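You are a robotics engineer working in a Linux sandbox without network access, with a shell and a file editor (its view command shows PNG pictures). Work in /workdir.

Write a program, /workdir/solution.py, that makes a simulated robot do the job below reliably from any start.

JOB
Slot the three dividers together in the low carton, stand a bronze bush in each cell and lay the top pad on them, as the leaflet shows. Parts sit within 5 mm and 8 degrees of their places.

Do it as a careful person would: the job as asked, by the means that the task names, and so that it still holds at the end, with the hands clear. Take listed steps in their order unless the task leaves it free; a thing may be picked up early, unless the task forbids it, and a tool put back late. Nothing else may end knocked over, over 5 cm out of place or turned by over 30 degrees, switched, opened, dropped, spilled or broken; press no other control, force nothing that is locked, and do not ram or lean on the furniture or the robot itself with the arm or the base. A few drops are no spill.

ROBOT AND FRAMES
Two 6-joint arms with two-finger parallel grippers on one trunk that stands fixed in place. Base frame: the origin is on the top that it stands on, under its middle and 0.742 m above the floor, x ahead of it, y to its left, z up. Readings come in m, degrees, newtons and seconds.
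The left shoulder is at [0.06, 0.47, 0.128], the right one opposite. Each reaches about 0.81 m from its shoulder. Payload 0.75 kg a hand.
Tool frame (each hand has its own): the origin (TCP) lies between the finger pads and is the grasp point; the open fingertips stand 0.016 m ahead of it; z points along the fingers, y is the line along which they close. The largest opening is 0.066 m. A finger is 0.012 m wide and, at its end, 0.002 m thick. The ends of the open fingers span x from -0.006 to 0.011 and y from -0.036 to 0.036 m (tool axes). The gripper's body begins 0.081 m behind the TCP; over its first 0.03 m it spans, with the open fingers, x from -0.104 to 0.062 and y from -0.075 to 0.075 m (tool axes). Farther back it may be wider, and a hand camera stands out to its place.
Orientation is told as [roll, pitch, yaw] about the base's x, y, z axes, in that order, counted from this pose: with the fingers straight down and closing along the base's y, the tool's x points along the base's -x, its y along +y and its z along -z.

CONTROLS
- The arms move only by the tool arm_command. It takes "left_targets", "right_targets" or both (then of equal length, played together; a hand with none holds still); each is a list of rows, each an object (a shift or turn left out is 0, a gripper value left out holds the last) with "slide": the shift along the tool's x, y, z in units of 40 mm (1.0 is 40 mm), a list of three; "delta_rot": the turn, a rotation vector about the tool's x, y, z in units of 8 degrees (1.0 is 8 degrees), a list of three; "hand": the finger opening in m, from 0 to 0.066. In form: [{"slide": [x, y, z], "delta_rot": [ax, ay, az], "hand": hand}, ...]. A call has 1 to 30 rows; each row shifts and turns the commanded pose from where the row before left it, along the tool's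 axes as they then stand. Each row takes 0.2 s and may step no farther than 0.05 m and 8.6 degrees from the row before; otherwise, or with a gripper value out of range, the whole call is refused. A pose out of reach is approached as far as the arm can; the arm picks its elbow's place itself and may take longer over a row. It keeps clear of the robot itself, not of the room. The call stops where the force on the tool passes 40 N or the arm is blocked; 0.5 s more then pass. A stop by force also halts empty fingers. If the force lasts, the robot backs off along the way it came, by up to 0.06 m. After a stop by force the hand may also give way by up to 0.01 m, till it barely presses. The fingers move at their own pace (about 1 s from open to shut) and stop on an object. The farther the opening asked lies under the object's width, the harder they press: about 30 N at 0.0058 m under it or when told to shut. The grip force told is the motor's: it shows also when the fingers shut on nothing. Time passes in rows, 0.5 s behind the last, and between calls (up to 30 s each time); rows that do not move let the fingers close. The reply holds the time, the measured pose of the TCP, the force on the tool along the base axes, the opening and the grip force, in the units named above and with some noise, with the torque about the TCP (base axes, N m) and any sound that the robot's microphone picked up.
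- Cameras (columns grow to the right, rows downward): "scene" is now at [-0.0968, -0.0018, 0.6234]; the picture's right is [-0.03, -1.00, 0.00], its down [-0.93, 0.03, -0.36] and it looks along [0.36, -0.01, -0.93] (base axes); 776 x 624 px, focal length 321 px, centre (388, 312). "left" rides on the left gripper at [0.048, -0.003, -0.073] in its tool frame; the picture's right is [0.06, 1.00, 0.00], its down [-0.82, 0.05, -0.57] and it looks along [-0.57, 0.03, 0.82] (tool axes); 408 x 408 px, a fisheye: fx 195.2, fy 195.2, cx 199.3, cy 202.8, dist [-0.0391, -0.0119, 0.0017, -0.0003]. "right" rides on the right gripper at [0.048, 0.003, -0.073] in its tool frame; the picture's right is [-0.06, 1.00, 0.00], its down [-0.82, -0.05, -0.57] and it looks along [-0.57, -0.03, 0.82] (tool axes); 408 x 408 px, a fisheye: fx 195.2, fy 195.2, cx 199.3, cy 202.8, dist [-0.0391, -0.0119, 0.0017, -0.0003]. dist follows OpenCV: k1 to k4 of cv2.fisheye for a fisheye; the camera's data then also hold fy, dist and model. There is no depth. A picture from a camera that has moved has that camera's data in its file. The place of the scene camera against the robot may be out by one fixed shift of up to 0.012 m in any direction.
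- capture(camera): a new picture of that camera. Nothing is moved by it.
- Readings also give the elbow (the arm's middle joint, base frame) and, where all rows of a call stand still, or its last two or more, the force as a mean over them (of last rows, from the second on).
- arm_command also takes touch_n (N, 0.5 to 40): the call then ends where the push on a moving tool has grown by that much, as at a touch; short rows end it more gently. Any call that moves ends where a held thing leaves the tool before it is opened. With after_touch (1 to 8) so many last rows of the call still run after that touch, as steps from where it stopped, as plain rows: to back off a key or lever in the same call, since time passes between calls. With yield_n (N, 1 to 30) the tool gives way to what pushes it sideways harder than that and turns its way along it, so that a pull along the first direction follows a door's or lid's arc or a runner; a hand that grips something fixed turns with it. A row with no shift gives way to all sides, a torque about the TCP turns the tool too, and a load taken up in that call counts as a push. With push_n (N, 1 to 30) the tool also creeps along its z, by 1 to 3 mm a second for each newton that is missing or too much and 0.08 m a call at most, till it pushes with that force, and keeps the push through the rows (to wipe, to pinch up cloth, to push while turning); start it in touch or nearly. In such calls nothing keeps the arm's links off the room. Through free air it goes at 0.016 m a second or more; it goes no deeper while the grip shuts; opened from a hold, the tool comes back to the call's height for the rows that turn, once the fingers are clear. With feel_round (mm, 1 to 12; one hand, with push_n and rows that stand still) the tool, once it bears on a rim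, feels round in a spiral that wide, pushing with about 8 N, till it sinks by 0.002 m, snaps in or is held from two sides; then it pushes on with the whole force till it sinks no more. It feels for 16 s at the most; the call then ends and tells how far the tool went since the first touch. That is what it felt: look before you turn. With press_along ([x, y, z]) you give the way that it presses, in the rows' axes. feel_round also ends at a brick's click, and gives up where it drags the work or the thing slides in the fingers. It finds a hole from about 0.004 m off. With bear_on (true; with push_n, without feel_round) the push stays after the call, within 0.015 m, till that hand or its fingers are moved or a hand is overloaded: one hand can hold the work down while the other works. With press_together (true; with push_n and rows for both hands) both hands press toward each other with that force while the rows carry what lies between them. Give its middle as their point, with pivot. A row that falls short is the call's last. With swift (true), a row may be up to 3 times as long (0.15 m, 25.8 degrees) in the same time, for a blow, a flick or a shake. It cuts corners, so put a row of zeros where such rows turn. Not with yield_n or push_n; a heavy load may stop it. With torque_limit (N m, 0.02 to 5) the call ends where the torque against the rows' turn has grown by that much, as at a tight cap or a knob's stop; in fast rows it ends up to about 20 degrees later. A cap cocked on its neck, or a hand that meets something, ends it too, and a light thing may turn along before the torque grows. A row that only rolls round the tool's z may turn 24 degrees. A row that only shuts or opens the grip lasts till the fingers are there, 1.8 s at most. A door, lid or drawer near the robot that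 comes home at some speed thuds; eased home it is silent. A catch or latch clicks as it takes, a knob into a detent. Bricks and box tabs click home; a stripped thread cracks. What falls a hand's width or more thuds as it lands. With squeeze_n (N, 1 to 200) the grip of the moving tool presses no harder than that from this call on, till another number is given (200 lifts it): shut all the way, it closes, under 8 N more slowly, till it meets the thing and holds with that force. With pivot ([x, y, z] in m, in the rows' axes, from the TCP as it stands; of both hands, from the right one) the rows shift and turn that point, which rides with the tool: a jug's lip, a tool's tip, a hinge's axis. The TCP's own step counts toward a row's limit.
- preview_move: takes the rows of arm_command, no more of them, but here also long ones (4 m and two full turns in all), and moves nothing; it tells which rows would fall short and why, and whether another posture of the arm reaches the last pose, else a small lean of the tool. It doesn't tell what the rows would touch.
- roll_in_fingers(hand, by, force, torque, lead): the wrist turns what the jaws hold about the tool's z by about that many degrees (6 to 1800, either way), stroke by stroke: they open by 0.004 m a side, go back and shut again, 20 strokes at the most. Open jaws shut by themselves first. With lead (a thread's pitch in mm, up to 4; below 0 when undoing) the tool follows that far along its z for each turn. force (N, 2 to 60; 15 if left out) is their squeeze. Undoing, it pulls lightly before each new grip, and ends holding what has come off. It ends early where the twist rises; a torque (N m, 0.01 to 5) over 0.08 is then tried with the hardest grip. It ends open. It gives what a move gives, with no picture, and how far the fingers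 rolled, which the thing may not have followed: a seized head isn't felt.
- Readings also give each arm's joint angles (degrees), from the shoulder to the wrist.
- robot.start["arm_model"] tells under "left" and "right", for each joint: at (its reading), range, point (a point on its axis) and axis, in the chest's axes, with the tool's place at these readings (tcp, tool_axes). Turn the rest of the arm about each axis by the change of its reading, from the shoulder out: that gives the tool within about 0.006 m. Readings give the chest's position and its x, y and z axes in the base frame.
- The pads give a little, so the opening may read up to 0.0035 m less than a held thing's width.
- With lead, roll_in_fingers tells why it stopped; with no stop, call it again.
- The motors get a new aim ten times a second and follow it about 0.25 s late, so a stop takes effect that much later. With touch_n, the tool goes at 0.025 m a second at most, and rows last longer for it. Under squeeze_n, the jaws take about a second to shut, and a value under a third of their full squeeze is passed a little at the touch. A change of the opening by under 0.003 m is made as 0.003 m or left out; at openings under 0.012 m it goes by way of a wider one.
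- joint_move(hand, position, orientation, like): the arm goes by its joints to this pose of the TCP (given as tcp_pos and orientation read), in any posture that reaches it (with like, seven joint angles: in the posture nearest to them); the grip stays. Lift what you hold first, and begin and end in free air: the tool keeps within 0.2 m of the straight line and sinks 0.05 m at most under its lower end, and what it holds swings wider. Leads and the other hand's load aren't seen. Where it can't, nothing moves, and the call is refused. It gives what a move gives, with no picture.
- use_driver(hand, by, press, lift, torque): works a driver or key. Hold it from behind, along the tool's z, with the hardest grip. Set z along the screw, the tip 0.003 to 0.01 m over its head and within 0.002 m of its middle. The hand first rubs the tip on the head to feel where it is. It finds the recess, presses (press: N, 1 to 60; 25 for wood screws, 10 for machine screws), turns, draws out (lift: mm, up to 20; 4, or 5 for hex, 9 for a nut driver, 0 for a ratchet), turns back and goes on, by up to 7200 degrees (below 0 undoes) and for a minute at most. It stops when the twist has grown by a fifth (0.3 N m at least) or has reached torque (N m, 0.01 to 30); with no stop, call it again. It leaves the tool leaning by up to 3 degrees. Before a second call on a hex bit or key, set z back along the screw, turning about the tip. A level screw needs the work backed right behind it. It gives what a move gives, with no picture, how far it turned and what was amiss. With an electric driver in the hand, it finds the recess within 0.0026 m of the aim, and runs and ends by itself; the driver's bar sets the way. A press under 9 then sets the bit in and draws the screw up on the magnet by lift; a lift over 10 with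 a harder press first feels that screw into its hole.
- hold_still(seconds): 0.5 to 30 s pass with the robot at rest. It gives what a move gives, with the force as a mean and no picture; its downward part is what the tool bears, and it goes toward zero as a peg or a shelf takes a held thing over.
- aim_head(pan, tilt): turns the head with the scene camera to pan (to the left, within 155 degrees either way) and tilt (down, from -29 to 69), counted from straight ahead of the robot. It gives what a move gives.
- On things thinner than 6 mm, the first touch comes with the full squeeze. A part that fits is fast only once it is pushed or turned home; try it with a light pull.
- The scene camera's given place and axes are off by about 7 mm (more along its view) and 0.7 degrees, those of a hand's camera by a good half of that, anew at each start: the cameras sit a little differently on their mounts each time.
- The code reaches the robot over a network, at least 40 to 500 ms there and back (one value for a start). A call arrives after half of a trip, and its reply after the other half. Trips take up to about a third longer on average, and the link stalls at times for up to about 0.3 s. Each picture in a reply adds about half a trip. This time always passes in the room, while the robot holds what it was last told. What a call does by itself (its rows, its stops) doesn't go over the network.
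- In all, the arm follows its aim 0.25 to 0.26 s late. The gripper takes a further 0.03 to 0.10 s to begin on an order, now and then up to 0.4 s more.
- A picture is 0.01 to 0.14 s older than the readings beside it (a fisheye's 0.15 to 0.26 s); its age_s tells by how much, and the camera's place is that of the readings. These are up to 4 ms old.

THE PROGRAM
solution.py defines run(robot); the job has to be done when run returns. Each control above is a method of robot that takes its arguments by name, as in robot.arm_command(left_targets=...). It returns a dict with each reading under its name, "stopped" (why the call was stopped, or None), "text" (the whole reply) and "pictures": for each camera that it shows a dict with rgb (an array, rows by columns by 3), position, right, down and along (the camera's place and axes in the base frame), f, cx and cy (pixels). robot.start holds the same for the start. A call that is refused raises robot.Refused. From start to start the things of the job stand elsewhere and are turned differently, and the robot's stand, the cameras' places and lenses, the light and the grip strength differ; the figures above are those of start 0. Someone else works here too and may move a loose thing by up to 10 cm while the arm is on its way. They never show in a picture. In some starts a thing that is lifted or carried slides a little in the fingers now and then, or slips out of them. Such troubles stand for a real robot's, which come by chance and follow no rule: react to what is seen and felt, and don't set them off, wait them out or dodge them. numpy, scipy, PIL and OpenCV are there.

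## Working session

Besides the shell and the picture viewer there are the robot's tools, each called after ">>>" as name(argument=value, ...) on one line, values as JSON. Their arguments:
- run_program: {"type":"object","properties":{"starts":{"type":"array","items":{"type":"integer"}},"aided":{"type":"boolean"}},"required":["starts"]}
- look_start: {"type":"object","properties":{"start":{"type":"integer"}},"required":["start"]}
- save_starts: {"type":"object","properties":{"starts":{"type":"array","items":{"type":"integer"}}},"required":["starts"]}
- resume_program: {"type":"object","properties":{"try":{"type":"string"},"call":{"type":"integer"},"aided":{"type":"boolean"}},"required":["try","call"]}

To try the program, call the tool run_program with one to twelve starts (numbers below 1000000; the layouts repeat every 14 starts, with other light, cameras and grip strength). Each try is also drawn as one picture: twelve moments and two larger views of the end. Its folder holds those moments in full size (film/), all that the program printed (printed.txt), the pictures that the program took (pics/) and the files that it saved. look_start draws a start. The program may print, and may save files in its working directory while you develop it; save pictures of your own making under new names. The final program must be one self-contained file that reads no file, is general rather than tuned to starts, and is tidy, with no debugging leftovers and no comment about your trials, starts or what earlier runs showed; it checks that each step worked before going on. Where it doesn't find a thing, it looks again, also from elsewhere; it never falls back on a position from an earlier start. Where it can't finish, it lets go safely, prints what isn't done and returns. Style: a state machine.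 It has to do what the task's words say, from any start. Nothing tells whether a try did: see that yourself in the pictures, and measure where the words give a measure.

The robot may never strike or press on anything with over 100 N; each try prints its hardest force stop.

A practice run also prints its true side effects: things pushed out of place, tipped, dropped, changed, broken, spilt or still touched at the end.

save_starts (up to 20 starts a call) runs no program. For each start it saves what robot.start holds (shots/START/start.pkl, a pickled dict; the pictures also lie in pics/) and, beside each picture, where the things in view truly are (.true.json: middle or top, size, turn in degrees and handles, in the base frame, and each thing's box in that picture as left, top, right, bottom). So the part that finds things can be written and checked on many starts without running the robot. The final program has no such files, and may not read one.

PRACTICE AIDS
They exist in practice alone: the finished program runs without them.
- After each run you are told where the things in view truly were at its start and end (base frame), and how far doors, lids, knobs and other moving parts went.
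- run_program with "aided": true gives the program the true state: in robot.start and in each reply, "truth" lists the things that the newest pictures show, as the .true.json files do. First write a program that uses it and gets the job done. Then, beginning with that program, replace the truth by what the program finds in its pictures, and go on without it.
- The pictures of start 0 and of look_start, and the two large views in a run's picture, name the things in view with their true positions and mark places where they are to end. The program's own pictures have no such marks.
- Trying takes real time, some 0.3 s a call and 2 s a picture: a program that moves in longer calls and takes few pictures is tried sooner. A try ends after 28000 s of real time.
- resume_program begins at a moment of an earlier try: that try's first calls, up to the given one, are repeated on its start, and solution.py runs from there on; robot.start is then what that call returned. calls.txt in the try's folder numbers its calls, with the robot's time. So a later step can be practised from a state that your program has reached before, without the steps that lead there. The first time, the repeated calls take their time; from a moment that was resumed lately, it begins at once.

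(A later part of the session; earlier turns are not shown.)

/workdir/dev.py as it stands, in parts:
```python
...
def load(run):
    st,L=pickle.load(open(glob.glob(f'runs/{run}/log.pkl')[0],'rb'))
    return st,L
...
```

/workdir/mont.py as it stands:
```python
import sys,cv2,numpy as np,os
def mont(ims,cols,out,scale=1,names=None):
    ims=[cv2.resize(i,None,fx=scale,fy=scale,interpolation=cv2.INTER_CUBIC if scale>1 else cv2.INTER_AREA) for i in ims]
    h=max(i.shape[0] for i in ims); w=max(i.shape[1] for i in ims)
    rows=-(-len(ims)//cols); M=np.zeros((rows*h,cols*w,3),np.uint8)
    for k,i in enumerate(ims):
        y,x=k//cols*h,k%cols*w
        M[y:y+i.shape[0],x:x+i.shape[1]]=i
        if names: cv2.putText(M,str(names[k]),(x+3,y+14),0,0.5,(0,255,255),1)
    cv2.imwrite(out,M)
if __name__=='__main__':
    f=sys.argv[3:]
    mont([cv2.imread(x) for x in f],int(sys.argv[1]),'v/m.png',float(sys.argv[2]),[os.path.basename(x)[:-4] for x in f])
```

```bash
cd /workdir && cat src/a_geom.py src/b_kin.py src/c_pic.py src/d_shapes.py
```

```text
import itertools
import math

import cv2
import numpy as np
from scipy import ndimage, optimize
from scipy.spatial.transform import Rotation

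# --------------------------------------------------------------------------
# Rigid motions (poses are 4 x 4 matrices; metres and radians throughout)
# --------------------------------------------------------------------------

MM = 0.001
DEG = math.pi / 180
X, Y, Z = np.eye(3)
FINGERS_DOWN = np.diag([-1.0, 1.0, -1.0])


def unit(v):
    v = np.asarray(v, float)
    return v / (np.linalg.norm(v, axis=-1, keepdims=True) + 1e-12)


def norm(v):
    return float(np.linalg.norm(v))


def rot(vector):
    return cv2.Rodrigues(np.asarray(vector, float).copy())[0]


def rotvec(matrix):
    return Rotation.from_matrix(matrix[:3, :3]).as_rotvec()


def pose(position=(0, 0, 0), rotation=None):
    T = np.eye(4)
    T[:3, 3] = position
    if rotation is not None:
        T[:3, :3] = rotation
    return T


def inv(T):
    return pose(-T[:3, :3].T @ T[:3, 3], T[:3, :3].T)


def apply(T, points):
    return np.asarray(points, float) @ T[:3, :3].T + T[:3, 3]


def nudge(T, d):
    """T shifted by d[:3] and turned by d[3:], both in its own axes."""
    return T @ pose(d[:3], rot(d[3:6]))


def offset(A, B):
    """The nudge that takes pose A to pose B."""
    D = inv(A) @ B
    return np.r_[D[:3, 3], rotvec(D)]


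def shifted(T, v):
    """T shifted by v in the axes that it is given in."""
    return pose(T[:3, 3] + v, T[:3, :3])


def flat_pose(x, y, z, yaw):
    return pose((x, y, z), rot(Z * yaw))


def heading(v):
    return math.atan2(v[1], v[0])


def wrap(angle, period=2 * math.pi):
    return (angle + period / 2) % period - period / 2


def swing(a, b):
    """The least rotation that turns direction a into direction b."""
    axis = np.cross(a, b)
    return rot(unit(axis) * math.atan2(norm(axis), float(np.dot(a, b))))


# --------------------------------------------------------------------------
# Arm kinematics: waist, shoulder, elbow, forearm roll, wrist bend, wrist roll
# --------------------------------------------------------------------------

SIDES = ("left", "right")
SHOULDER = {"left": np.array([0.06, 0.47, 0.1281]), "right": np.array([0.06, -0.47, 0.1281])}
JOINT_SIGN = {"left": np.array([-1, 1, 1, -1, 1, -1]), "right": np.ones(6)}
UPPER_ARM = np.array([0.05955, 0.0, 0.3])
FOREARM = 0.3
HAND_LENGTH = 0.1997
JOINT_LOW = np.array([-175, -104, 2, -175, -105, -175]) * DEG
JOINT_HIGH = np.array([175, 70, 178, 175, 126, 175]) * DEG
FLANGE_TO_TOOL = np.array([[0.0, 0, 1], [0, 1, 0], [-1, 0, 0]])


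def chain(side, q):
    """The tool's pose, and a point and the axis of each joint."""
    waist = rot(Z * q[0])
    elbow = SHOULDER[side] + waist @ rot(Y * q[1]) @ UPPER_ARM
    forearm = waist @ rot(Y * (q[1] + q[2] - math.pi / 2))
    wrist = elbow + forearm[:, 0] * FOREARM
    rolled = forearm @ rot(X * q[3])
    R = rolled @ rot(Y * q[4]) @ rot(X * q[5]) @ FLANGE_TO_TOOL
    points = np.array([SHOULDER[side], SHOULDER[side], elbow, wrist, wrist, wrist])
    axes = np.array([Z, waist[:, 1], waist[:, 1], forearm[:, 0], rolled[:, 1], R[:, 2]])
    return pose(wrist + R[:, 2] * HAND_LENGTH, R), points, axes


def forward(side, q):
    return chain(side, q)[0]


def jacobian(side, q):
    """The tool's shift and turn, in its own axes, for a turn of each joint."""
    T, points, axes = chain(side, q)
    R = T[:3, :3]
    return np.r_[(np.cross(axes, T[:3, 3] - points) @ R).T, (axes @ R).T]


def postures(side, T, margin=0.0):
    """The elbow-up joint angles that give the tool pose T: none, one or two."""
    w = T[:3, 3] - T[:3, 2] * HAND_LENGTH - SHOULDER[side]
    reach, upper = norm(w), norm(UPPER_ARM)
    if not 0.05 < reach < upper + FOREARM - 2 * MM:
        return []
    spread = math.acos((upper ** 2 + reach ** 2 - FOREARM ** 2) / (2 * upper * reach))
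    bend = math.acos((reach ** 2 - upper ** 2 - FOREARM ** 2) / (2 * upper * FOREARM))
    crank = math.atan2(UPPER_ARM[0], UPPER_ARM[2])
    arm = [heading(w), math.acos(w[2] / reach) - spread - crank, bend + crank]
    forearm = rot(Z * arm[0]) @ rot(Y * (arm[1] + arm[2] - math.pi / 2))
    M = forearm.T @ T[:3, :3] @ FLANGE_TO_TOOL.T
    found = []
    for s in (1, -1):
        q = np.array(arm + [math.atan2(s * M[1, 0], -s * M[2, 0]),
                            s * math.acos(min(1.0, max(-1.0, M[0, 0]))),
                            math.atan2(s * M[0, 1], s * M[0, 2])])
        if np.all(q > JOINT_LOW + margin) and np.all(q < JOINT_HIGH - margin):
            found.append(q)
    return found


def nearest_posture(side, T, like, margin=0.0):
    return min(postures(side, T, margin), key=lambda q: norm(q - like), default=None)


# --------------------------------------------------------------------------
# Pictures and the edges in them
# --------------------------------------------------------------------------


def warmth(colour):
    """About -0.25 on the table, 0 on grey, 0.3 on card and 0.6 on bronze."""
    return (colour[..., 0] - colour[..., 2]) / (colour[..., 0] + colour[..., 2] + 10.0)


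def is_warm(colour):
    return np.clip((warmth(colour) + 0.02) / 0.16, 0, 1)


def blueness(colour):
    """About zero on card and bronze however they are lit, and high on the table."""
    return colour[..., 2] - 0.6 * colour[..., 0]


class Picture:
    def __init__(self, data):
        self.rgb = cv2.GaussianBlur(np.asarray(data["rgb"], np.float32), (0, 0), 0.6)
        self.focal = np.array([data["f"], data.get("fy", data["f"])])
        self.centre = np.array([data["cx"], data["cy"]], float)
        self.dist = data.get("dist")
        u, _, vt = np.linalg.svd(np.c_[data["right"], data["down"], data["along"]])
        self.told_pose = pose(data["position"], u @ vt)
        rows, columns = self.rgb.shape[:2]
        self.usable = np.zeros((rows, columns), np.uint8)
        if self.dist is None:
            self.usable[3:-3, 3:-3] = 1
        else:
            cv2.circle(self.usable, (int(data["cx"]), int(data["cy"])), int(0.47 * rows), 1, -1)

    def _bend(self, angle):
        k, a2 = self.dist, angle * angle
        return 1 + a2 * (k[0] + a2 * (k[1] + a2 * (k[2] + a2 * k[3])))

    def project(self, P):
        """Pixels of points in the camera's frame."""
        if self.dist is None:
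            scale = 1 / np.maximum(P[..., 2], 1e-3)
        else:
            r = np.hypot(P[..., 0], P[..., 1]) + 1e-12
            angle = np.minimum(np.arctan2(r, P[..., 2]), 1.6)
            scale = angle * self._bend(angle) / r
        return P[..., :2] * scale[..., None] * self.focal + self.centre

    def rays(self, uv):
        """Unit directions of pixels in the camera's frame."""
        xy = (np.asarray(uv, float) - self.centre) / self.focal
        if self.dist is None:
            return unit(np.concatenate([xy, np.ones_like(xy[..., :1])], -1))
        bent = np.minimum(np.linalg.norm(xy, axis=-1, keepdims=True), 1.3)
        angle = bent
        for _ in range(8):
            angle = bent / self._bend(angle)
        return np.concatenate([unit(xy) * np.sin(angle), np.cos(angle)], -1)

    def slope(self, P, normals):
        """How far each point's pixel moves along its normal for a shift of the point."""
        uv = self.project(P)
        return np.stack([((self.project(P + 1e-5 * e) - uv) * normals).sum(-1) / 1e-5
                         for e in (X, Y, Z)], -1)

    def across(self, P, tangents):
        """The pixels of edge points and the edge's normals in the picture."""
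        uv = self.project(P)
        along = unit(self.project(P + 1e-4 * tangents) - uv)
        return uv, np.c_[-along[:, 1], along[:, 0]]

    def sample(self, uv, image=None):
        image = self.rgb if image is None else image
        grid = np.asarray(uv, np.float32).reshape(len(uv), -1, 2)
        values = cv2.remap(image, grid, None, cv2.INTER_LINEAR, borderMode=cv2.BORDER_CONSTANT)
        return values.reshape(uv.shape[:-1] + image.shape[2:])

    def shows(self, uv):
        rows, columns = self.usable.shape
        return self.usable[np.clip(np.rint(uv[..., 1]), 0, rows - 1).astype(int),
                           np.clip(np.rint(uv[..., 0]), 0, columns - 1).astype(int)] > 0

    def profiles(self, uv, normals, reach):
        """The colours along each normal, every half pixel, a little farther than reach both ways."""
        s = np.arange(-reach - 2.5, reach + 2.6, 0.5)
        line = uv[:, None] + s[None, :, None] * normals[:, None]
        along = np.c_[normals[:, 1], -normals[:, 0]][:, None]
        colour = np.mean([self.sample(line + k * along) for k in (-2.4, -1.2, 0, 1.2, 2.4)], 0)
        return Profiles(ndimage.gaussian_filter1d(colour, 0.8, axis=1, mode="nearest"), s)


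class Profiles:
    def __init__(self, colour, places):
        self.places = places[5:-5]
        self.behind, self.ahead = colour[:, 1:-9], colour[:, 9:-1]
        self.change = colour[:, 5:-3] - colour[:, 3:-5]
        self.level = colour[:, 5:-5].mean(-1) + 40

    def steps(self, rise, liking):
        """The best peaks of rise along each profile: their offsets in pixels and their weights."""
        before, peak, after = rise[:, :-2], rise[:, 1:-1], rise[:, 2:]
        place = self.places + 0.25 * np.clip((after - before) / np.maximum(2 * peak - before - after, 1e-6), -1, 1)
        contrast = (np.maximum(peak, 0) / self.level) ** 2
        weight = (peak >= before) * (peak > after) * liking * contrast / (contrast + 0.05 ** 2)
        best = np.argsort(-weight, axis=1)[:, :3]
        return np.take_along_axis(place, best, 1), np.take_along_axis(weight, best, 1)


def assign(offsets, weights, moved, blur):
    """For edge points that have moved so far: the way left to their steps, and the trust in it."""
    miss = offsets - moved[:, None]
    w = weights * np.exp(-0.5 * (miss / blur) ** 2)
    total = w.sum(1)
    return (w * miss).sum(1) / (total + 1e-9), total / (total + 0.25)


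# --------------------------------------------------------------------------
# Shapes of the things.  Flat things: origin under the middle, x lengthwise.
# A bush: origin in the middle, z along its axis.
# --------------------------------------------------------------------------

CARD = 4 * MM
CARTON_INNER = np.array([111, 73]) * MM
CARTON_HEIGHT = 64 * MM
DIVIDER_HEIGHT = 48 * MM
LONG_LENGTH = 109 * MM
SHORT_LENGTH = 71 * MM
SLOT_X = 19 * MM
CELLS = [np.array([x, y]) * MM for x in (-38.2, 0, 38.2) for y in (-19.2, 19.2)]
BUSH_RADIUS = 15 * MM
BORE_RADIUS = 11.5 * MM
BUSH_LENGTH = 50 * MM
HOLDER_FLOOR = 12 * MM
HOLDER_PITCH = 40 * MM
TAB_TOP = 26 * MM
FAR = 9.0


def block(length, width, low, high, x=0.0, y=0.0):
    """The two extreme corners of a box that is given in millimetres."""
    return np.array([[x - length / 2, y - width / 2, low], [x + length / 2, y + width / 2, high]]) * MM


def block_corners(box):
    return np.array(list(itertools.product(*box.T)))


def block_edges(box):
    corners = block_corners(box)
    return [(corners[i], corners[i | bit]) for i in range(8) for bit in (1, 2, 4) if not i & bit]


class Blocks:
    """A thing made of boxes."""

    def __init__(self, boxes, edges=None):
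        self.boxes = np.array(boxes)
        points, tangents = [], []
        for a, b in edges or [edge for box in boxes for edge in block_edges(box)]:
            count = max(1, round(norm(b - a) / (3.5 * MM)))
            points += [a + (b - a) * (k + 0.5) / count for k in range(count)]
            tangents += [unit(b - a)] * count
        self.points, self.tangents = np.array(points), np.array(tangents)

    def outline(self, eye):
        return self.points, self.tangents

    def hit(self, eye, directions):
        """Where rays from the eye meet the thing: their lengths and the surface's normals."""
        boxes = self.boxes + np.array([[0.02 * MM], [-0.02 * MM]])
        d = np.where(np.abs(directions) < 1e-9, 1e-9, directions)[:, None]
        a, b = (boxes[:, 0] - eye) / d, (boxes[:, 1] - eye) / d
        enter, leave = np.minimum(a, b), np.maximum(a, b).min(-1)
        length = enter.max(-1)
        length[(length > leave) | (length < 0)] = FAR
        rays, first = np.arange(len(d)), length.argmin(1)
        return length[rays, first], -np.eye(3)[enter[rays, first].argmax(-1)] * np.sign(d[:, 0])


class Tube:
    """A bush."""

    boxes = np.array([block(30, 30, -25, 25)])

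    def outline(self, eye):
        points, tangents = [], []
        for radius, count in ((BUSH_RADIUS, 32), (BORE_RADIUS, 24)):
            a = np.arange(count) * 2 * math.pi / count
            for z in (-BUSH_LENGTH / 2, BUSH_LENGTH / 2):
                points.append(np.c_[radius * np.cos(a), radius * np.sin(a), np.full(count, z)])
                tangents.append(np.c_[-np.sin(a), np.cos(a), np.zeros(count)])
        spread = math.acos(min(1.0, BUSH_RADIUS / (norm(eye[:2]) + 1e-9)))
        for a in (heading(eye) - spread, heading(eye) + spread):
            points.append(BUSH_RADIUS * rot(Z * a)[:, 0] + np.linspace(-23, 23, 17)[:, None] * MM * Z)
            tangents.append(np.tile(Z, (17, 1)))
        return np.vstack(points), np.vstack(tangents)

    def hit(self, eye, directions):
        half, outer, inner = BUSH_LENGTH / 2 - 0.02 * MM, BUSH_RADIUS - 0.05 * MM, BORE_RADIUS + 0.05 * MM
        d = np.where(np.abs(directions) < 1e-9, 1e-9, directions)
        length, normals = np.full(len(d), FAR), np.zeros_like(d)
        a, b = (d[:, :2] ** 2).sum(1), d[:, :2] @ eye[:2]
        for radius, sign in ((outer, -1), (inner, 1)):
            root = b * b - a * (eye[:2] @ eye[:2] - radius ** 2)
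            t = (sign * np.sqrt(np.maximum(root, 0)) - b) / a
            at = eye + t[:, None] * d
            met = (root > 0) & (t > 0) & (t < length) & (np.abs(at[:, 2]) < half)
            length[met], normals[met] = t[met], -sign * unit(at[met] * (1, 1, 0))
        t = (math.copysign(half, eye[2]) - eye[2]) / d[:, 2]
        r = np.linalg.norm(eye[:2] + t[:, None] * d[:, :2], axis=1)
        met = (t > 0) & (t < length) & (r < outer) & (r > inner)
        length[met], normals[met] = t[met], Z * np.sign(eye[2])
        return length, normals


def slotted_divider(length, slots, up):
    """A divider with flared slots that open upward or downward."""
    rim, mouth = (48, 43) if up else (0, 5)
    profile = [(-length / 2, 48 - rim), (-length / 2, rim)]
    for x in slots:
        profile += [(x - 5, rim), (x - 2.5, mouth), (x - 2.5, 24), (x + 2.5, 24), (x + 2.5, mouth), (x + 5, rim)]
    profile += [(length / 2, rim), (length / 2, 48 - rim)]
    faces = [np.array([(x, y, z) for x, z in profile]) * MM for y in (-2, 2)]
    edges = list(zip(*faces)) + [(face[k - 1], face[k]) for face in faces for k in range(len(face))]
    boxes = [block(length, 4, *sorted((48 - rim, 24)))]
    for gap, levels in ((2.5, (24, mouth)), (5, (mouth, rim))):
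        cuts = [-length / 2] + [x + s * gap for x in slots for s in (-1, 1)] + [length / 2]
        boxes += [block(b - a, 4, *sorted(levels), x=(a + b) / 2) for a, b in zip(cuts[::2], cuts[1::2])]
    return Blocks(boxes, edges)


CARTON = Blocks([block(119, 81, 0, 6)]
                + [block(119, 3, 0, 64, y=y) for y in (-39, 39)]
                + [block(3, 81, 0, 64, x=x) for x in (-58, 58)],
                block_edges(block(119, 81, 0, 64)) + block_edges(block(112.7, 74.5, 6, 64)))
BATTENS = Blocks([block(90, 8, 0, 17, y=y) for y in (-46, 46)]
                 + [block(8, 51, 0, 17, x=x) for x in (-65.5, 65.5)])
HOLDER = Blocks([block(120, 120, 0, 12)]
                + [block(111, 5.2, 12, 24, y=y + s * 5.3) for y in (-40, 0, 40) for s in (-1, 1)])
LONG_DIVIDER = slotted_divider(109, (-19, 19), up=True)
SHORT_DIVIDER = slotted_divider(71, (0,), up=False)
PAD = Blocks([block(107, 69, 0, 4), block(30, 4, 4, 26)])
BUSH = Tube()
```

```bash
cd /workdir && cat src/e_fit.py src/f_clear.py src/z_dev.py src/x_simple.py src/x_cal.py
```

```text
# --------------------------------------------------------------------------
# Fitting shapes to pictures
# --------------------------------------------------------------------------

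# One finger in the tool's frame, its y counted from its pad.
FINGER_OUTLINE = np.array([[18.0, 22.5, -30], [9.2, 0.72, 16.55], [9.2, 0, 16.55],
                           [-0.8, -0.05, 16.55], [-25.0, 6.63, -50]]) * MM
FINGER_HULLS = [np.r_[FINGER_OUTLINE, np.array([[18, 4, -30], [-30, 8, -64]]) * MM],
                block_corners(np.array([[-28, 6, -72], [27, 29, -33]]) * MM)]


def finger(points, width, sign):
    return (points + Y * width / 2) * (1, sign, 1)


def hide_fingers(picture, mount, width):
    hidden = np.zeros_like(picture.usable)
    for sign in (-1, 1):
        for hull in FINGER_HULLS:
            points = np.r_[hull, [(a + b) / 2 for a, b in itertools.combinations(hull, 2)]]
            uv = picture.project(apply(inv(mount), finger(points, width, sign)))
            cv2.fillConvexPoly(hidden, cv2.convexHull(np.rint(uv).astype(np.int32)), 1)
    picture.usable[cv2.dilate(hidden, np.ones((7, 7), np.uint8)) > 0] = 0


def locate_camera_on_hand(mount, shots):
    """The camera's true pose on the tool, from pictures of the fingers: [(picture, opening)]."""
    def outline(width):
        points, tangents = [], []
        for sign in (1, -1):
            corners = finger(FINGER_OUTLINE, width, sign)
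            for k, spots in ((0, np.linspace(0.2, 0.93, 14)), (2, np.linspace(0.25, 0.75, 5)),
                             (3, np.linspace(0.04, 0.95, 22))):
                edge = corners[k + 1] - corners[k]
                points.append(corners[k] + spots[:, None] * edge)
                tangents.append(np.tile(unit(edge) * sign, (len(spots), 1)))
        return apply(inv(mount), np.vstack(points)), np.vstack(tangents) @ mount[:3, :3]

    shifts = np.array(list(itertools.product(np.arange(-12, 12.1, 1.2), repeat=3))) * MM
    score = 0
    for picture, width in shots:
        points, tangents = outline(width)
        normals = picture.across(points, tangents)[1]
        uv = picture.project(points[None] - shifts[:, None])
        grey = np.log(picture.rgb.mean(-1) + 5)
        for k in (1.5, 3):
            step = picture.sample(uv + k * normals, grey) - picture.sample(uv - k * normals, grey)
            score = score + np.clip(step, -0.6, 0.6).sum(1)
    first = mount = mount @ pose(shifts[np.argmax(score)])
    prior = weights_for(4 * MM, 0.2 * DEG)
    for reach, blur in ((6, 2.5), (4, 1.5), (3, 0.8), (3, 0.6)):
        H, g, trusts = prior.copy(), prior @ offset(mount, first), []
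        for picture, width in shots:
            points, tangents = outline(width)
            uv, normals = picture.across(points, tangents)
            seen = picture.profiles(uv, normals, reach)
            dark, light = seen.behind.mean(-1), seen.ahead.mean(-1)
            steps = seen.steps(seen.change.sum(-1), np.clip(5 * (light - dark) / (light + dark + 10), 0, 1) ** 2)
            miss, trust = assign(*steps, np.zeros(len(uv)), blur)
            slope = picture.slope(points, normals)
            J = -np.c_[slope, np.cross(points, slope)] / EDGE_NOISE
            H, g = H + (J.T * trust) @ J, g + (J.T * trust) @ miss / EDGE_NOISE
            trusts.append(trust.mean())
        mount = nudge(mount, np.linalg.solve(H, g))
    return mount, min(trusts)


EDGE_NOISE = 0.9


def weights_for(shift, turn):
    """The information matrix of a pose whose shifts and turns are uncertain by so much."""
    return np.diag(1 / np.r_[np.ones(3) * shift, np.ones(3) * turn] ** 2)


def carried_over(T):
    """The matrix that turns a nudge of a frame into the nudge of a body at pose T in it."""
    R = T[:3, :3].T
    return np.block([[R, R @ np.cross(np.eye(3), T[:3, 3]).T], [np.zeros((3, 3)), R]])


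def cast(things, directions):
    """Ray lengths, surface normals and the index of the thing met, among [(shape, pose)]."""
    length, normals = np.full(len(directions), FAR), np.zeros_like(directions)
    which = np.full(len(directions), -1)
    for index, (shape, T) in enumerate(things):
        t, n = shape.hit(inv(T)[:3, 3], directions @ T[:3, :3])
        nearer = t < length
        length[nearer], normals[nearer], which[nearer] = t[nearer], n[nearer] @ T[:3, :3].T, index
    return length, normals, which


class Outline:
    """The edges of a shape at pose T in a camera's frame that show, and what they should look like."""

    def __init__(self, picture, shape, T, others, up):
        things = [(shape, T)] + others
        points, tangents = shape.outline(inv(T)[:3, 3])
        P, tangents = apply(T, points), tangents @ T[:3, :3].T
        uv, normals = picture.across(P, tangents)
        distance = np.linalg.norm(P, axis=1)
        spacing = np.linalg.norm(picture.project(P + 3.5 * MM * tangents) - uv, axis=1)
        keep = picture.shows(uv) & (cast(things, unit(P))[0] > distance - 0.7 * MM) & (spacing > 0.6)
        r0, r1 = picture.rays(uv - 1.2 * normals), picture.rays(uv + 1.2 * normals)
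        (d0, n0, w0), (d1, n1, w1) = cast(things, r0), cast(things, r1)
        keep &= ~(((w0 > 0) & (d0 < distance - 8 * MM)) | ((w1 > 0) & (d1 < distance - 8 * MM)))
        keep &= (np.abs(d0 - d1) > 3 * MM) | ((n0 * n1).sum(1) < 0.9)
        crease = np.maximum(d0, d1) < distance + 2 * MM
        crease &= ((n1 - n0) * (r1 * d1[:, None] - r0 * d0[:, None])).sum(1) < 0
        # Of two edges that fall together in the picture, only the nearer one counts.
        kept = np.flatnonzero(keep)
        apart, n = uv[kept, None] - uv[None, kept], normals[kept]
        beside = (np.abs(n @ n.T) > 0.95) & (np.abs((apart * n[None]).sum(-1)) < 2.2)
        beside &= np.abs(apart[..., 0] * n[:, 1] - apart[..., 1] * n[:, 0]) < 0.6 * spacing[kept]
        keep[kept[(beside & (distance[kept, None] > distance[kept] + 8 * MM)).any(1)]] = False
        self.points, self.uv, self.normals = points[keep], uv[keep], normals[keep]
        self.crease = crease[keep]
        self.share = np.minimum(1.5, spacing[keep] / 5) * np.where(self.crease, 0.3, 1)
        self.warmer = ((w1 >= 0).astype(float) - (w0 >= 0))[keep]
        self.brighter = ((n1 @ up > 0.7).astype(float) - (n0 @ up > 0.7))[keep] * (self.warmer == 0)

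    def steps(self, picture, reach):
        """The steps in the picture that each point may belong to: offsets and weights."""
        seen = picture.profiles(self.uv, self.normals, reach)
        warmer, brighter = self.warmer[:, None], self.brighter[:, None]
        behind, ahead = is_warm(seen.behind), is_warm(seen.ahead)
        rim = np.clip((warmth(seen.ahead) - warmth(seen.behind)) * warmer / 0.15, 0, 1)
        rim *= np.maximum(np.where(warmer > 0, ahead, behind), 0.3)
        light = np.sign(seen.change[:, 1:-1].sum(-1)) * brighter
        inner = np.where(warmer != 0, 0.15, 0.6 + 0.35 * light) * np.minimum(behind, ahead)
        inner += 0.1 * (warmer == 0) * np.maximum(behind, ahead)
        return map(np.hstack, zip(seen.steps(-1.6 * warmer * blueness(seen.change), rim),
                                  seen.steps(np.linalg.norm(seen.change, axis=-1), inner)))


class Fit:
    """A shape's pose in a camera's frame, what the picture tells of it, and how well it matches."""

    def __init__(self, T, information, pull, support, count):
        self.pose, self.information, self.pull = T, information, pull
        self.support, self.count = support, count


def refine(picture, shape, T, guess, prior, others, up, rounds):
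    """Draws the shape's edges on to the picture's, held toward the guess by the prior."""
    fit = Fit(T, np.zeros((6, 6)), np.zeros(6), 0.0, 0.0)
    for reach, blur in rounds:
        outline = Outline(picture, shape, T, others, up)
        if len(outline.uv) < 5:
            return Fit(T, np.zeros((6, 6)), np.zeros(6), 0.0, 0.0)
        offsets, weights = outline.steps(picture, reach)
        if blur > 1:
            weights[outline.crease] = 0
        for _ in range(4):
            P = apply(T, outline.points)
            moved = ((picture.project(P) - outline.uv) * outline.normals).sum(1)
            miss, trust = assign(offsets, weights, moved, blur)
            slope = picture.slope(P, outline.normals) @ T[:3, :3]
            J = np.c_[slope, np.cross(outline.points, slope)]
            weighted = J.T * trust * outline.share / max(EDGE_NOISE, blur) ** 2
            H, g = weighted @ J, weighted @ miss
            step = np.linalg.solve(H + prior, g + prior @ offset(T, guess))
            T = nudge(T, step)
        count = outline.share.sum()
        fit = Fit(T, H, g - H @ step, float(trust @ outline.share / count) / 0.8, count)
    return fit


def likely_poses(picture, shape, guess, spread, others, up, count):
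    """A few distinct poses about the guess whose outlines lie well on the picture."""
    outline = Outline(picture, shape, guess, others, up)
    if len(outline.uv) < 5:
        return []
    pick = slice(None, None, max(1, len(outline.uv) // 110))
    points, normals, share = outline.points[pick], outline.normals[pick], outline.share[pick]
    warmer, brighter = outline.warmer[pick], outline.brighter[pick]
    draws = np.random.default_rng(0).normal(size=(3000, 6))
    nudges = 1.2 * draws @ np.linalg.cholesky(spread).T
    uv = picture.project(apply(guess, points + nudges[:, None, :3] + np.cross(nudges[:, None, 3:], points)))
    if np.std(uv, axis=0).mean() < 1.2:
        return []
    maps = cv2.GaussianBlur(np.dstack([is_warm(picture.rgb), np.log(picture.rgb.mean(-1) + 30)]), (0, 0), 1.2)
    behind, ahead = picture.sample(uv - 2.5 * normals, maps), picture.sample(uv + 2.5 * normals, maps)
    light = np.clip((ahead[..., 1] - behind[..., 1]) / 0.25, -1, 1)
    inner = (0.3 * np.abs(light) + 0.25 * light * brighter + 0.2) * np.minimum(behind[..., 0], ahead[..., 0])
    merit = np.where(warmer != 0, (ahead[..., 0] - behind[..., 0]) * warmer, inner)
    score = np.where(picture.shows(uv), merit, 0.15) @ share / share.sum() - 0.003 * (draws ** 2).sum(1)
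    chosen = []
    for k in np.argsort(-score)[:80]:
        if len(chosen) < count and all(np.abs(uv[k] - uv[j]).mean() > 1.5 for j in chosen):
            chosen.append(k)
    return [nudge(guess, nudges[k]) for k in chosen]


def fit_shape(picture, shape, guess, spread, others, up, tries=5):
    """The best fit of a shape about a guess with the covariance spread; all in the camera's frame."""
    prior = np.linalg.inv(spread)

    def merit(fit):
        d = offset(guess, fit.pose)
        return (fit.support - 0.3) * fit.count / (usual + 1) - 0.003 * d @ prior @ d

    fits = [refine(picture, shape, T, guess, prior, others, up, ((7, 2.5), (4, 1.4), (3, 0.8)))
            for T in [guess] + likely_poses(picture, shape, guess, spread, others, up, tries)]
    usual = np.median([fit.count for fit in fits])
    return refine(picture, shape, max(fits, key=merit).pose, guess, prior, others, up, ((3, 0.7), (3, 0.6)))


# --------------------------------------------------------------------------
# Clearance between an arm (as balls) and its surroundings (as boxes)
# --------------------------------------------------------------------------


def balls(start, end, count):
    """Balls (x, y, z, radius) along a line that is given in millimetres."""
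    return np.linspace(start, end, count) * MM


FINGER_BALLS = np.vstack([balls((7.5, 1, 15, 1.7), (12, 8, -10, 6), 6), balls((1, 1, 15, 1.7), (-5, 8, -10, 6), 6),
                          balls((9, 13, -22, 9), (8, 20, -68, 16), 4), balls((-6, 13, -22, 9), (-14, 20, -68, 16), 4)])
HAND_BALLS = np.vstack([balls((14, -58, -97, 18), (14, 58, -97, 18), 7), balls((-14, -58, -97, 18), (-14, 58, -97, 18), 7),
                        balls((49, 0, -75, 16), (35, 0, -98, 15), 3), balls((-42, 0, -115, 24), (-82, 0, -112, 30), 3),
                        balls((0, 0, -130, 36), (0, 0, -200, 36), 4)])
MAST_LEAN = pose((0, 0, 0.05), rot(-Y * 15 * DEG))
ROBOT_BOXES = ([(block(100, 42, -20, 70), flat_pose(0, 0, 0, k * math.pi / 4)) for k in range(4)]
               + [(block(60, 56, 0, 620), MAST_LEAN)]
               + [(box, flat_pose(*SHOULDER[side][:2], 0, k * math.pi / 4)) for side in SIDES for k in range(4)
                  for box in (block(186, 77, -20, 12), block(120, 50, 0, 85))]
               + [(block(140, 96, -20, 75, x=-115), pose(SHOULDER[side] * (1, 1, 0))) for side in SIDES])


def hand_balls(T, width):
    fingers = [np.c_[finger(FINGER_BALLS[:, :3], width, sign), FINGER_BALLS[:, 3]] for sign in (-1, 1)]
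    every = np.vstack(fingers + [HAND_BALLS])
    return np.c_[apply(T, every[:, :3]), every[:, 3]]


def link_balls(start, end, radius):
    return np.c_[np.linspace(start, end, 8), np.full(8, radius)]


def gaps(spheres, boxes):
    """The gap between each ball and the nearest of the boxes [(corners, pose)]."""
    corners, poses = np.array([box for box, _ in boxes]), np.array([T for _, T in boxes])
    local = (spheres[None, :, :3] - poses[:, None, :3, 3]) @ poses[:, :3, :3]
    beyond = np.maximum(corners[:, None, 0] - local, local - corners[:, None, 1])
    distance = np.linalg.norm(np.maximum(beyond, 0), axis=-1) + np.minimum(beyond.max(-1), 0)
    return distance.min(0) - spheres[:, 3]


# ---- development wrapper: records every call ----
import pickle as _pickle, traceback as _tb, time as _time
_LOG = []
class _Rec:
    def __init__(s, robot):
        s._r = robot; s.start = robot.start; s.Refused = robot.Refused
    def __getattr__(s, name):
        f = getattr(s._r, name)
        def call(**kw):
            try:
                r = f(**kw)
            except s.Refused as e:
                _LOG.append((name, kw, {'refused': str(e)})); print('REFUSED', name, e); raise
            k = dict(r); k['pictures'] = {c: {a: (cv2.imencode('.png', b)[1] if a == 'rgb' else b) for a, b in p.items()} for c, p in r['pictures'].items()}
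            _LOG.append((name, kw, k))
            return r
        return call
_run = run
def run(robot):
    np.set_printoptions(precision=2, suppress=True, linewidth=200)
    try:
        _run(_Rec(robot))
    finally:
        _pickle.dump((robot.start, _LOG), open('log.pkl', 'wb'))
def read_pose(r,s):
    return pose(r[s+'_tcp_pos'],Rotation.from_euler('xyz',r[s+'_orientation'],degrees=True).as_matrix()@FINGERS_DOWN)
def tool(p,yaw,pitch=0,roll=0):
    return pose(p,Rotation.from_euler('xyz',[roll,pitch,yaw],degrees=True).as_matrix()@FINGERS_DOWN)
class A:
    def __init__(s,robot,side):
        s.robot=robot;s.side=side;s.cmd=read_pose(robot.start,side)
    def go(s,T,hand=None,step=0.03,hold=1,**kw):
        d=offset(s.cmd,T); n=int(max(1,np.ceil(norm(d[:3])/step),np.ceil(norm(d[3:])/DEG/8)))
        rows=[{'slide':list(rot(d[3:]*i/n).T@d[:3]/n/0.04),'delta_rot':list(d[3:]/DEG/n/8)} for i in range(n)]+[{'slide':[0,0,0]} for _ in range(hold)]
        if hand is not None: rows[0]['hand']=hand
        r=s.robot.arm_command(**{s.side+'_targets':rows},**kw); s.cmd=T
        if r['stopped']: print('STOP',r['stopped'])
        return r
    def jm(s,T,q=None):
        e=Rotation.from_matrix(T[:3,:3]@FINGERS_DOWN.T).as_euler('xyz',degrees=True)
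        if q is None: q=min(postures(s.side,T),key=lambda q:abs(q[3]))
        r=s.robot.joint_move(hand=s.side,position=T[:3,3].tolist(),orientation=e.tolist(),like=np.insert(q*JOINT_SIGN[s.side]/DEG,2,0).tolist()); s.cmd=T
        print('jm',r['t'],offset(T,read_pose(r,s.side))/[MM,MM,MM,DEG,DEG,DEG],r['stopped'],[l for l in r['text'].split('\n') if not l.startswith(('left','right','chest','head','t:'))])
        return r
def run(robot):
    tr={t['name']:t for t in robot.start['truth']}
    c=np.array(tr['low carton']['centre']); h=np.array(tr['divider holder']['centre'])
    arms={s:A(robot,s) for s in SIDES}
    rng=np.random.default_rng(1)
    park={s:tool([0.3,g*0.42,0.25],-g*12) for s,g in zip(SIDES,(1,-1))}
    for s in SIDES: arms[s].go(park[s])
    robot.capture(camera='scene')
    for s,g in zip(SIDES,(1,-1)):
        a=arms[s]
        for w in (0.066,0.045,0.025,0.012,0.0,0.066):
            a.go(a.cmd,hand=w,hold=2); robot.capture(camera=s)
        # gripper outline for the scene camera
        a.jm(tool([0.25,0.0,0.3],-g*80,-90,0)@pose(rotation=rot(Z*90*DEG))); robot.capture(camera='scene')
        a.jm(tool(c+[0,0,0.15],-g*90))
        for k,(yaw,pitch,roll) in enumerate([(90,0,0),(90,0,0),(45,0,0),(0,0,0),(-45,0,0),(0,0,0),(90,0,0),(135,0,0),(90,-20,0),(90,20,0),(90,-40,0),(60,-30,0),(30,-30,0),(90,0,20),(90,0,0)]):
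            p=c+[0,0,0.10]+rng.uniform(-1,1,3)*[0.015,0.015,0.015]
            T=tool(p,-g*yaw,pitch,-g*roll); T=pose(c+[0,0,0.03]-T[:3,2]*0.07+rng.uniform(-1,1,3)*0.012-T[:3,0]*0.02,T[:3,:3])
            if not postures(s,T): continue
            a.go(T); robot.capture(camera=s)
        T=tool(c+[0,0,0.085],-g*90); a.go(T)
        q=min(postures(s,T),key=lambda q:abs(q[3]))
        for v in [0,.5,1,1.5,2,1.75,1.5,1.25,1,.5,0,-.5,-1,-1.5,-2,-1.75,-1.5,-1.25,-1,-.5,0,.5,1]:
            a.go(forward(s,q+v*DEG*np.array([1,-0.7,1,-1,1,1])),hold=1); robot.capture(camera=s)
        a.go(tool(c+[0,0,0.15],-g*90))
        if g*h[1]>0:
            for yaw,pitch in [(90,0),(45,0),(0,0),(-40,0),(0,-30),(0,30),(90,30),(90,-30),(135,0),(180,0),(180,-30),(90,0)]:
                T=tool(h,-g*yaw,pitch); T=pose(h+[0,0,0.04]-T[:3,2]*0.07-T[:3,0]*0.02,T[:3,:3])
                if not postures(s,T): continue
                a.go(T); robot.capture(camera=s)
        a.jm(park[s])
```

View /workdir/start0/pics/000_scene.png

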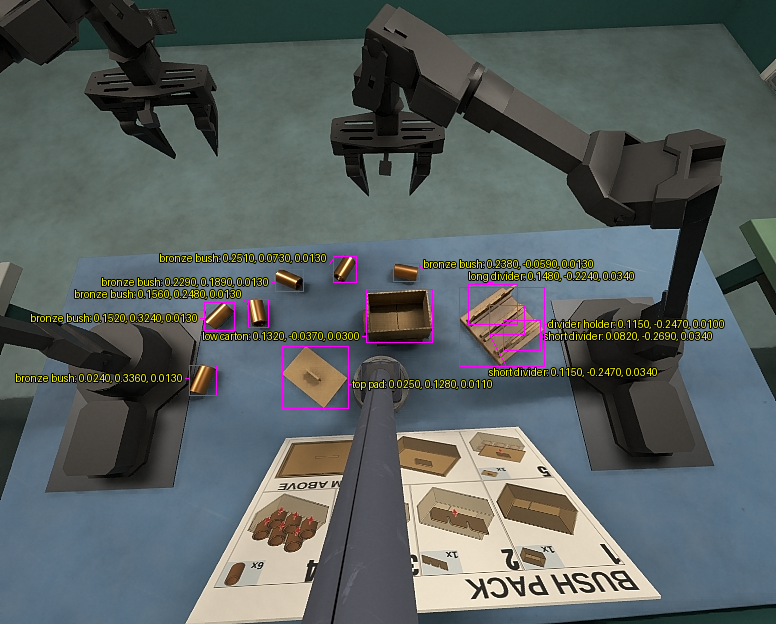

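```bash
cd /workdir && python3 -c "
import json,numpy as np
for s in range(14):
    try: T=json.load(open(f'shots/{s}/pics/000_scene.true.json'))['things']
    except Exception as e: print(s,e); continue
    print(s,' | '.join(f\"{t['name'][:12]} {t['centre'][0]:.3f},{t['centre'][1]:.3f} {t['yaw']:.0f}\" for t in T if 'divider' not in t['name'] or 'holder' in t['name']))
"; python3 mont.py 4 0.62 shots/{0,1,2,3,4,5,6,8,9,10,11,12}/pics/000_scene.png; cat shots/0/pics/000_scene.true.json | head -60
```

```text
0 bronze bush 0.238,-0.059 -15 | bronze bush 0.156,0.248 -73 | bronze bush 0.152,0.324 -128 | bronze bush 0.229,0.189 153 | bronze bush 0.251,0.073 -118 | bronze bush 0.024,0.336 -105 | top pad 0.025,0.128 -129 | low carton 0.132,-0.037 92 | divider hold 0.115,-0.247 124
1 bronze bush 0.301,-0.096 38 | bronze bush 0.339,0.180 105 | bronze bush 0.011,0.305 -54 | bronze bush 0.317,0.024 -33 | bronze bush 0.254,0.337 -82 | bronze bush 0.079,0.199 -160 | top pad 0.218,0.200 23 | divider hold 0.188,-0.111 100 | low carton 0.187,0.061 92
2 bronze bush 0.219,0.093 -60 | bronze bush 0.134,0.276 -60 | bronze bush 0.293,0.229 47 | bronze bush 0.259,-0.083 49 | bronze bush 0.146,0.185 -140 | bronze bush 0.211,0.267 99 | top pad -0.102,0.310 126 | divider hold 0.167,-0.187 88 | low carton 0.115,0.070 84
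3 bronze bush 0.045,0.089 154 | bronze bush 0.326,0.108 -152 | bronze bush 0.101,0.194 155 | bronze bush 0.207,-0.101 44 | bronze bush 0.132,0.271 105 | bronze bush 0.241,0.008 -172 | top pad 0.248,0.250 -19 | low carton 0.140,0.057 87 | divider hold 0.213,-0.217 78
4 bronze bush 0.312,-0.104 -87 | bronze bush 0.259,0.095 81 | bronze bush 0.210,0.321 18 | bronze bush 0.299,-0.008 168 | bronze bush 0.109,0.164 -26 | bronze bush 0.201,0.404 -175 | top pad 0.007,0.158 -110 | divider hold 0.245,-0.249 107 | low carton 0.171,-0.028 92
5 bronze bush 0.253,0.135 -84 | bronze bush 0.203,0.339 62 | bronze bush -0.019,0.298 159 | bronze bush 0.130,0.259 -61 | bronze bush 0.257,-0.072 -91 | bronze bush 0.216,0.050 41 | top pad 0.103,0.130 -160 | low carton 0.124,-0.011 86 | divider hold 0.061,-0.256 117
6 bronze bush 0.279,0.078 23 | bronze bush 0.191,0.279 -178 | bronze bush 0.205,0.386 -43 | bronze bush 0.234,0.190 146 | bronze bush 0.071,0.086 170 | bronze bush 0.261,-0.008 101 | top pad 0.004,0.140 106 | divider hold 0.173,-0.192 104 | low carton 0.128,-0.017 91
7 [Errno 2] No such file or directory: 'shots/7/pics/000_scene.true.json'
8 bronze bush -0.094,0.332 -131 | bronze bush 0.229,0.368 167 | bronze bush 0.124,0.303 -103 | bronze bush 0.187,0.186 164 | bronze bush 0.105,0.198 -144 | bronze bush 0.161,0.101 176 | top pad -0.100,0.243 -8 | low carton 0.126,-0.016 91 | divider hold 0.178,-0.298 55
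9 bronze bush 0.066,-0.123 143 | bronze bush 0.148,-0.165 -16 | bronze bush 0.150,0.351 -168 | bronze bush 0.231,0.248 101 | bronze bush -0.099,0.164 -65 | bronze bush 0.139,0.242 -160 | top pad 0.085,0.150 -3 | low carton 0.126,0.009 90 | divider hold 0.063,-0.278 93
10 bronze bush 0.122,-0.087 61 | bronze bush 0.266,-0.002 3 | bronze bush -0.034,-0.108 82 | bronze bush 0.011,-0.194 -179 | bronze bush 0.056,-0.328 101 | bronze bush 0.204,-0.219 173 | top pad 0.110,-0.230 -80 | leaflet 0.482,0.145 -86 | divider hold 0.228,0.270 -109 | low carton 0.142,0.052 -91
11 bronze bush 0.315,0.215 -115 | bronze bush 0.127,0.242 74 | bronze bush 0.210,0.342 -57 | bronze bush 0.243,-0.063 18 | bronze bush 0.187,0.038 159 | bronze bush 0.250,0.103 -130 | top pad -0.017,0.130 42 | low carton 0.103,-0.091 83 | divider hold 0.119,-0.251 80
12 bronze bush 0.209,-0.128 96 | bronze bush 0.138,0.363 153 | bronze bush 0.186,0.129 -82 | bronze bush 0.231,-0.059 28 | bronze bush 0.240,0.046 81 | bronze bush 0.253,0.126 -4 | top pad 0.018,0.167 -133 | low carton 0.116,-0.047 92 | divider hold 0.122,-0.275 111
13 bronze bush 0.134,0.312 -127 | bronze bush 0.021,0.301 158 | bronze bush 0.226,0.391 41 | bronze bush 0.231,0.101 12 | bronze bush 0.254,0.014 59 | bronze bush 0.209,0.290 50 | top pad 0.058,0.142 170 | low carton 0.121,-0.028 84 | divider hold 0.127,-0.197 113
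{"time_s": 0.0, "things": [{"name": "long divider", "centre": [0.148, -0.224, 0.034], "size": [0.109, 0.004, 0.048], "yaw": 124.0, "tilt": 0, "foot_top_z": [0.01, 0.058], "box": [468, 284, 517, 324]}, {"name": "short divider", "centre": [0.115, -0.247, 0.034], "size": [0.071, 0.004, 0.048], "yaw": 124.0, "tilt": 0, "foot_top_z": [0.01, 0.058], "box": [489, 305, 524, 334]}, {"name": "short divider", "centre": [0.082, -0.269, 0.034], "size": [0.071, 0.004, 0.048], "yaw": 124.0, "tilt": 0, "foot_top_z": [0.01, 0.058], "box": [503, 320, 540, 350]}, {"name": "bronze bush", "centre": [0.238, -0.059, 0.013], "size": [0.03, 0.03, 0.05], "yaw": -15.0, "tilt": 90, "foot_top_z": [-0.002, 0.028], "box": [393, 263, 419, 281]}, {"name": "bronze bush", "centre": [0.156, 0.248, 0.013], "size": [0.03, 0.03, 0.05], "yaw": -73.0, "tilt": 90, "foot_top_z": [-0.002, 0.028], "box": [248, 299, 268, 327]}, {"name": "bronze bush", "centre": [0.152, 0.324, 0.013], "size": [0.03, 0.03, 0.05], "yaw": -128.0, "tilt": 90, "foot_top_z": [-0.002, 0.028], "box": [204, 302, 234, 330]}, {"name": "bronze bush", "centre": [0.229, 0.189, 0.013], "size": [0.03, 0.03, 0.05], "yaw": 153.0, "tilt": 90, "foot_top_z": [-0.002, 0.028], "box": [275, 269, 303, 291]}, {"name": "bronze bush", "centre": [0.251, 0.073, 0.013], "size": [0.03, 0.03, 0.05], "yaw": -118.0, "tilt": 90, "foot_top_z": [-0.002, 0.028], "box": [333, 256, 356, 282]}, {"name": "bronze bush", "centre": [0.024, 0.336, 0.013], "size": [0.03, 0.03, 0.05], "yaw": -105.0, "tilt": 90, "foot_top_z": [-0.002, 0.028], "box": [189, 365, 216, 395]}, {"name": "top pad", "centre": [0.025, 0.128, 0.011], "size": [0.107, 0.069, 0.026], "yaw": -129.0, "tilt": 0, "foot_top_z": [-0.002, 0.024], "box": [282, 346, 348, 408]}, {"name": "low carton", "centre": [0.132, -0.037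, 0.03], "size": [0.119, 0.081, 0.064], "yaw": 92.0, "tilt": 0, "foot_top_z": [-0.002, 0.062], "box": [366, 289, 432, 342]}, {"name": "divider holder", "centre": [0.115, -0.247, 0.01], "size": [0.12, 0.12, 0.024], "yaw": 124.0, "tilt": 0, "foot_top_z": [-0.002, 0.022], "box": [459, 287, 544, 366]}]}
```

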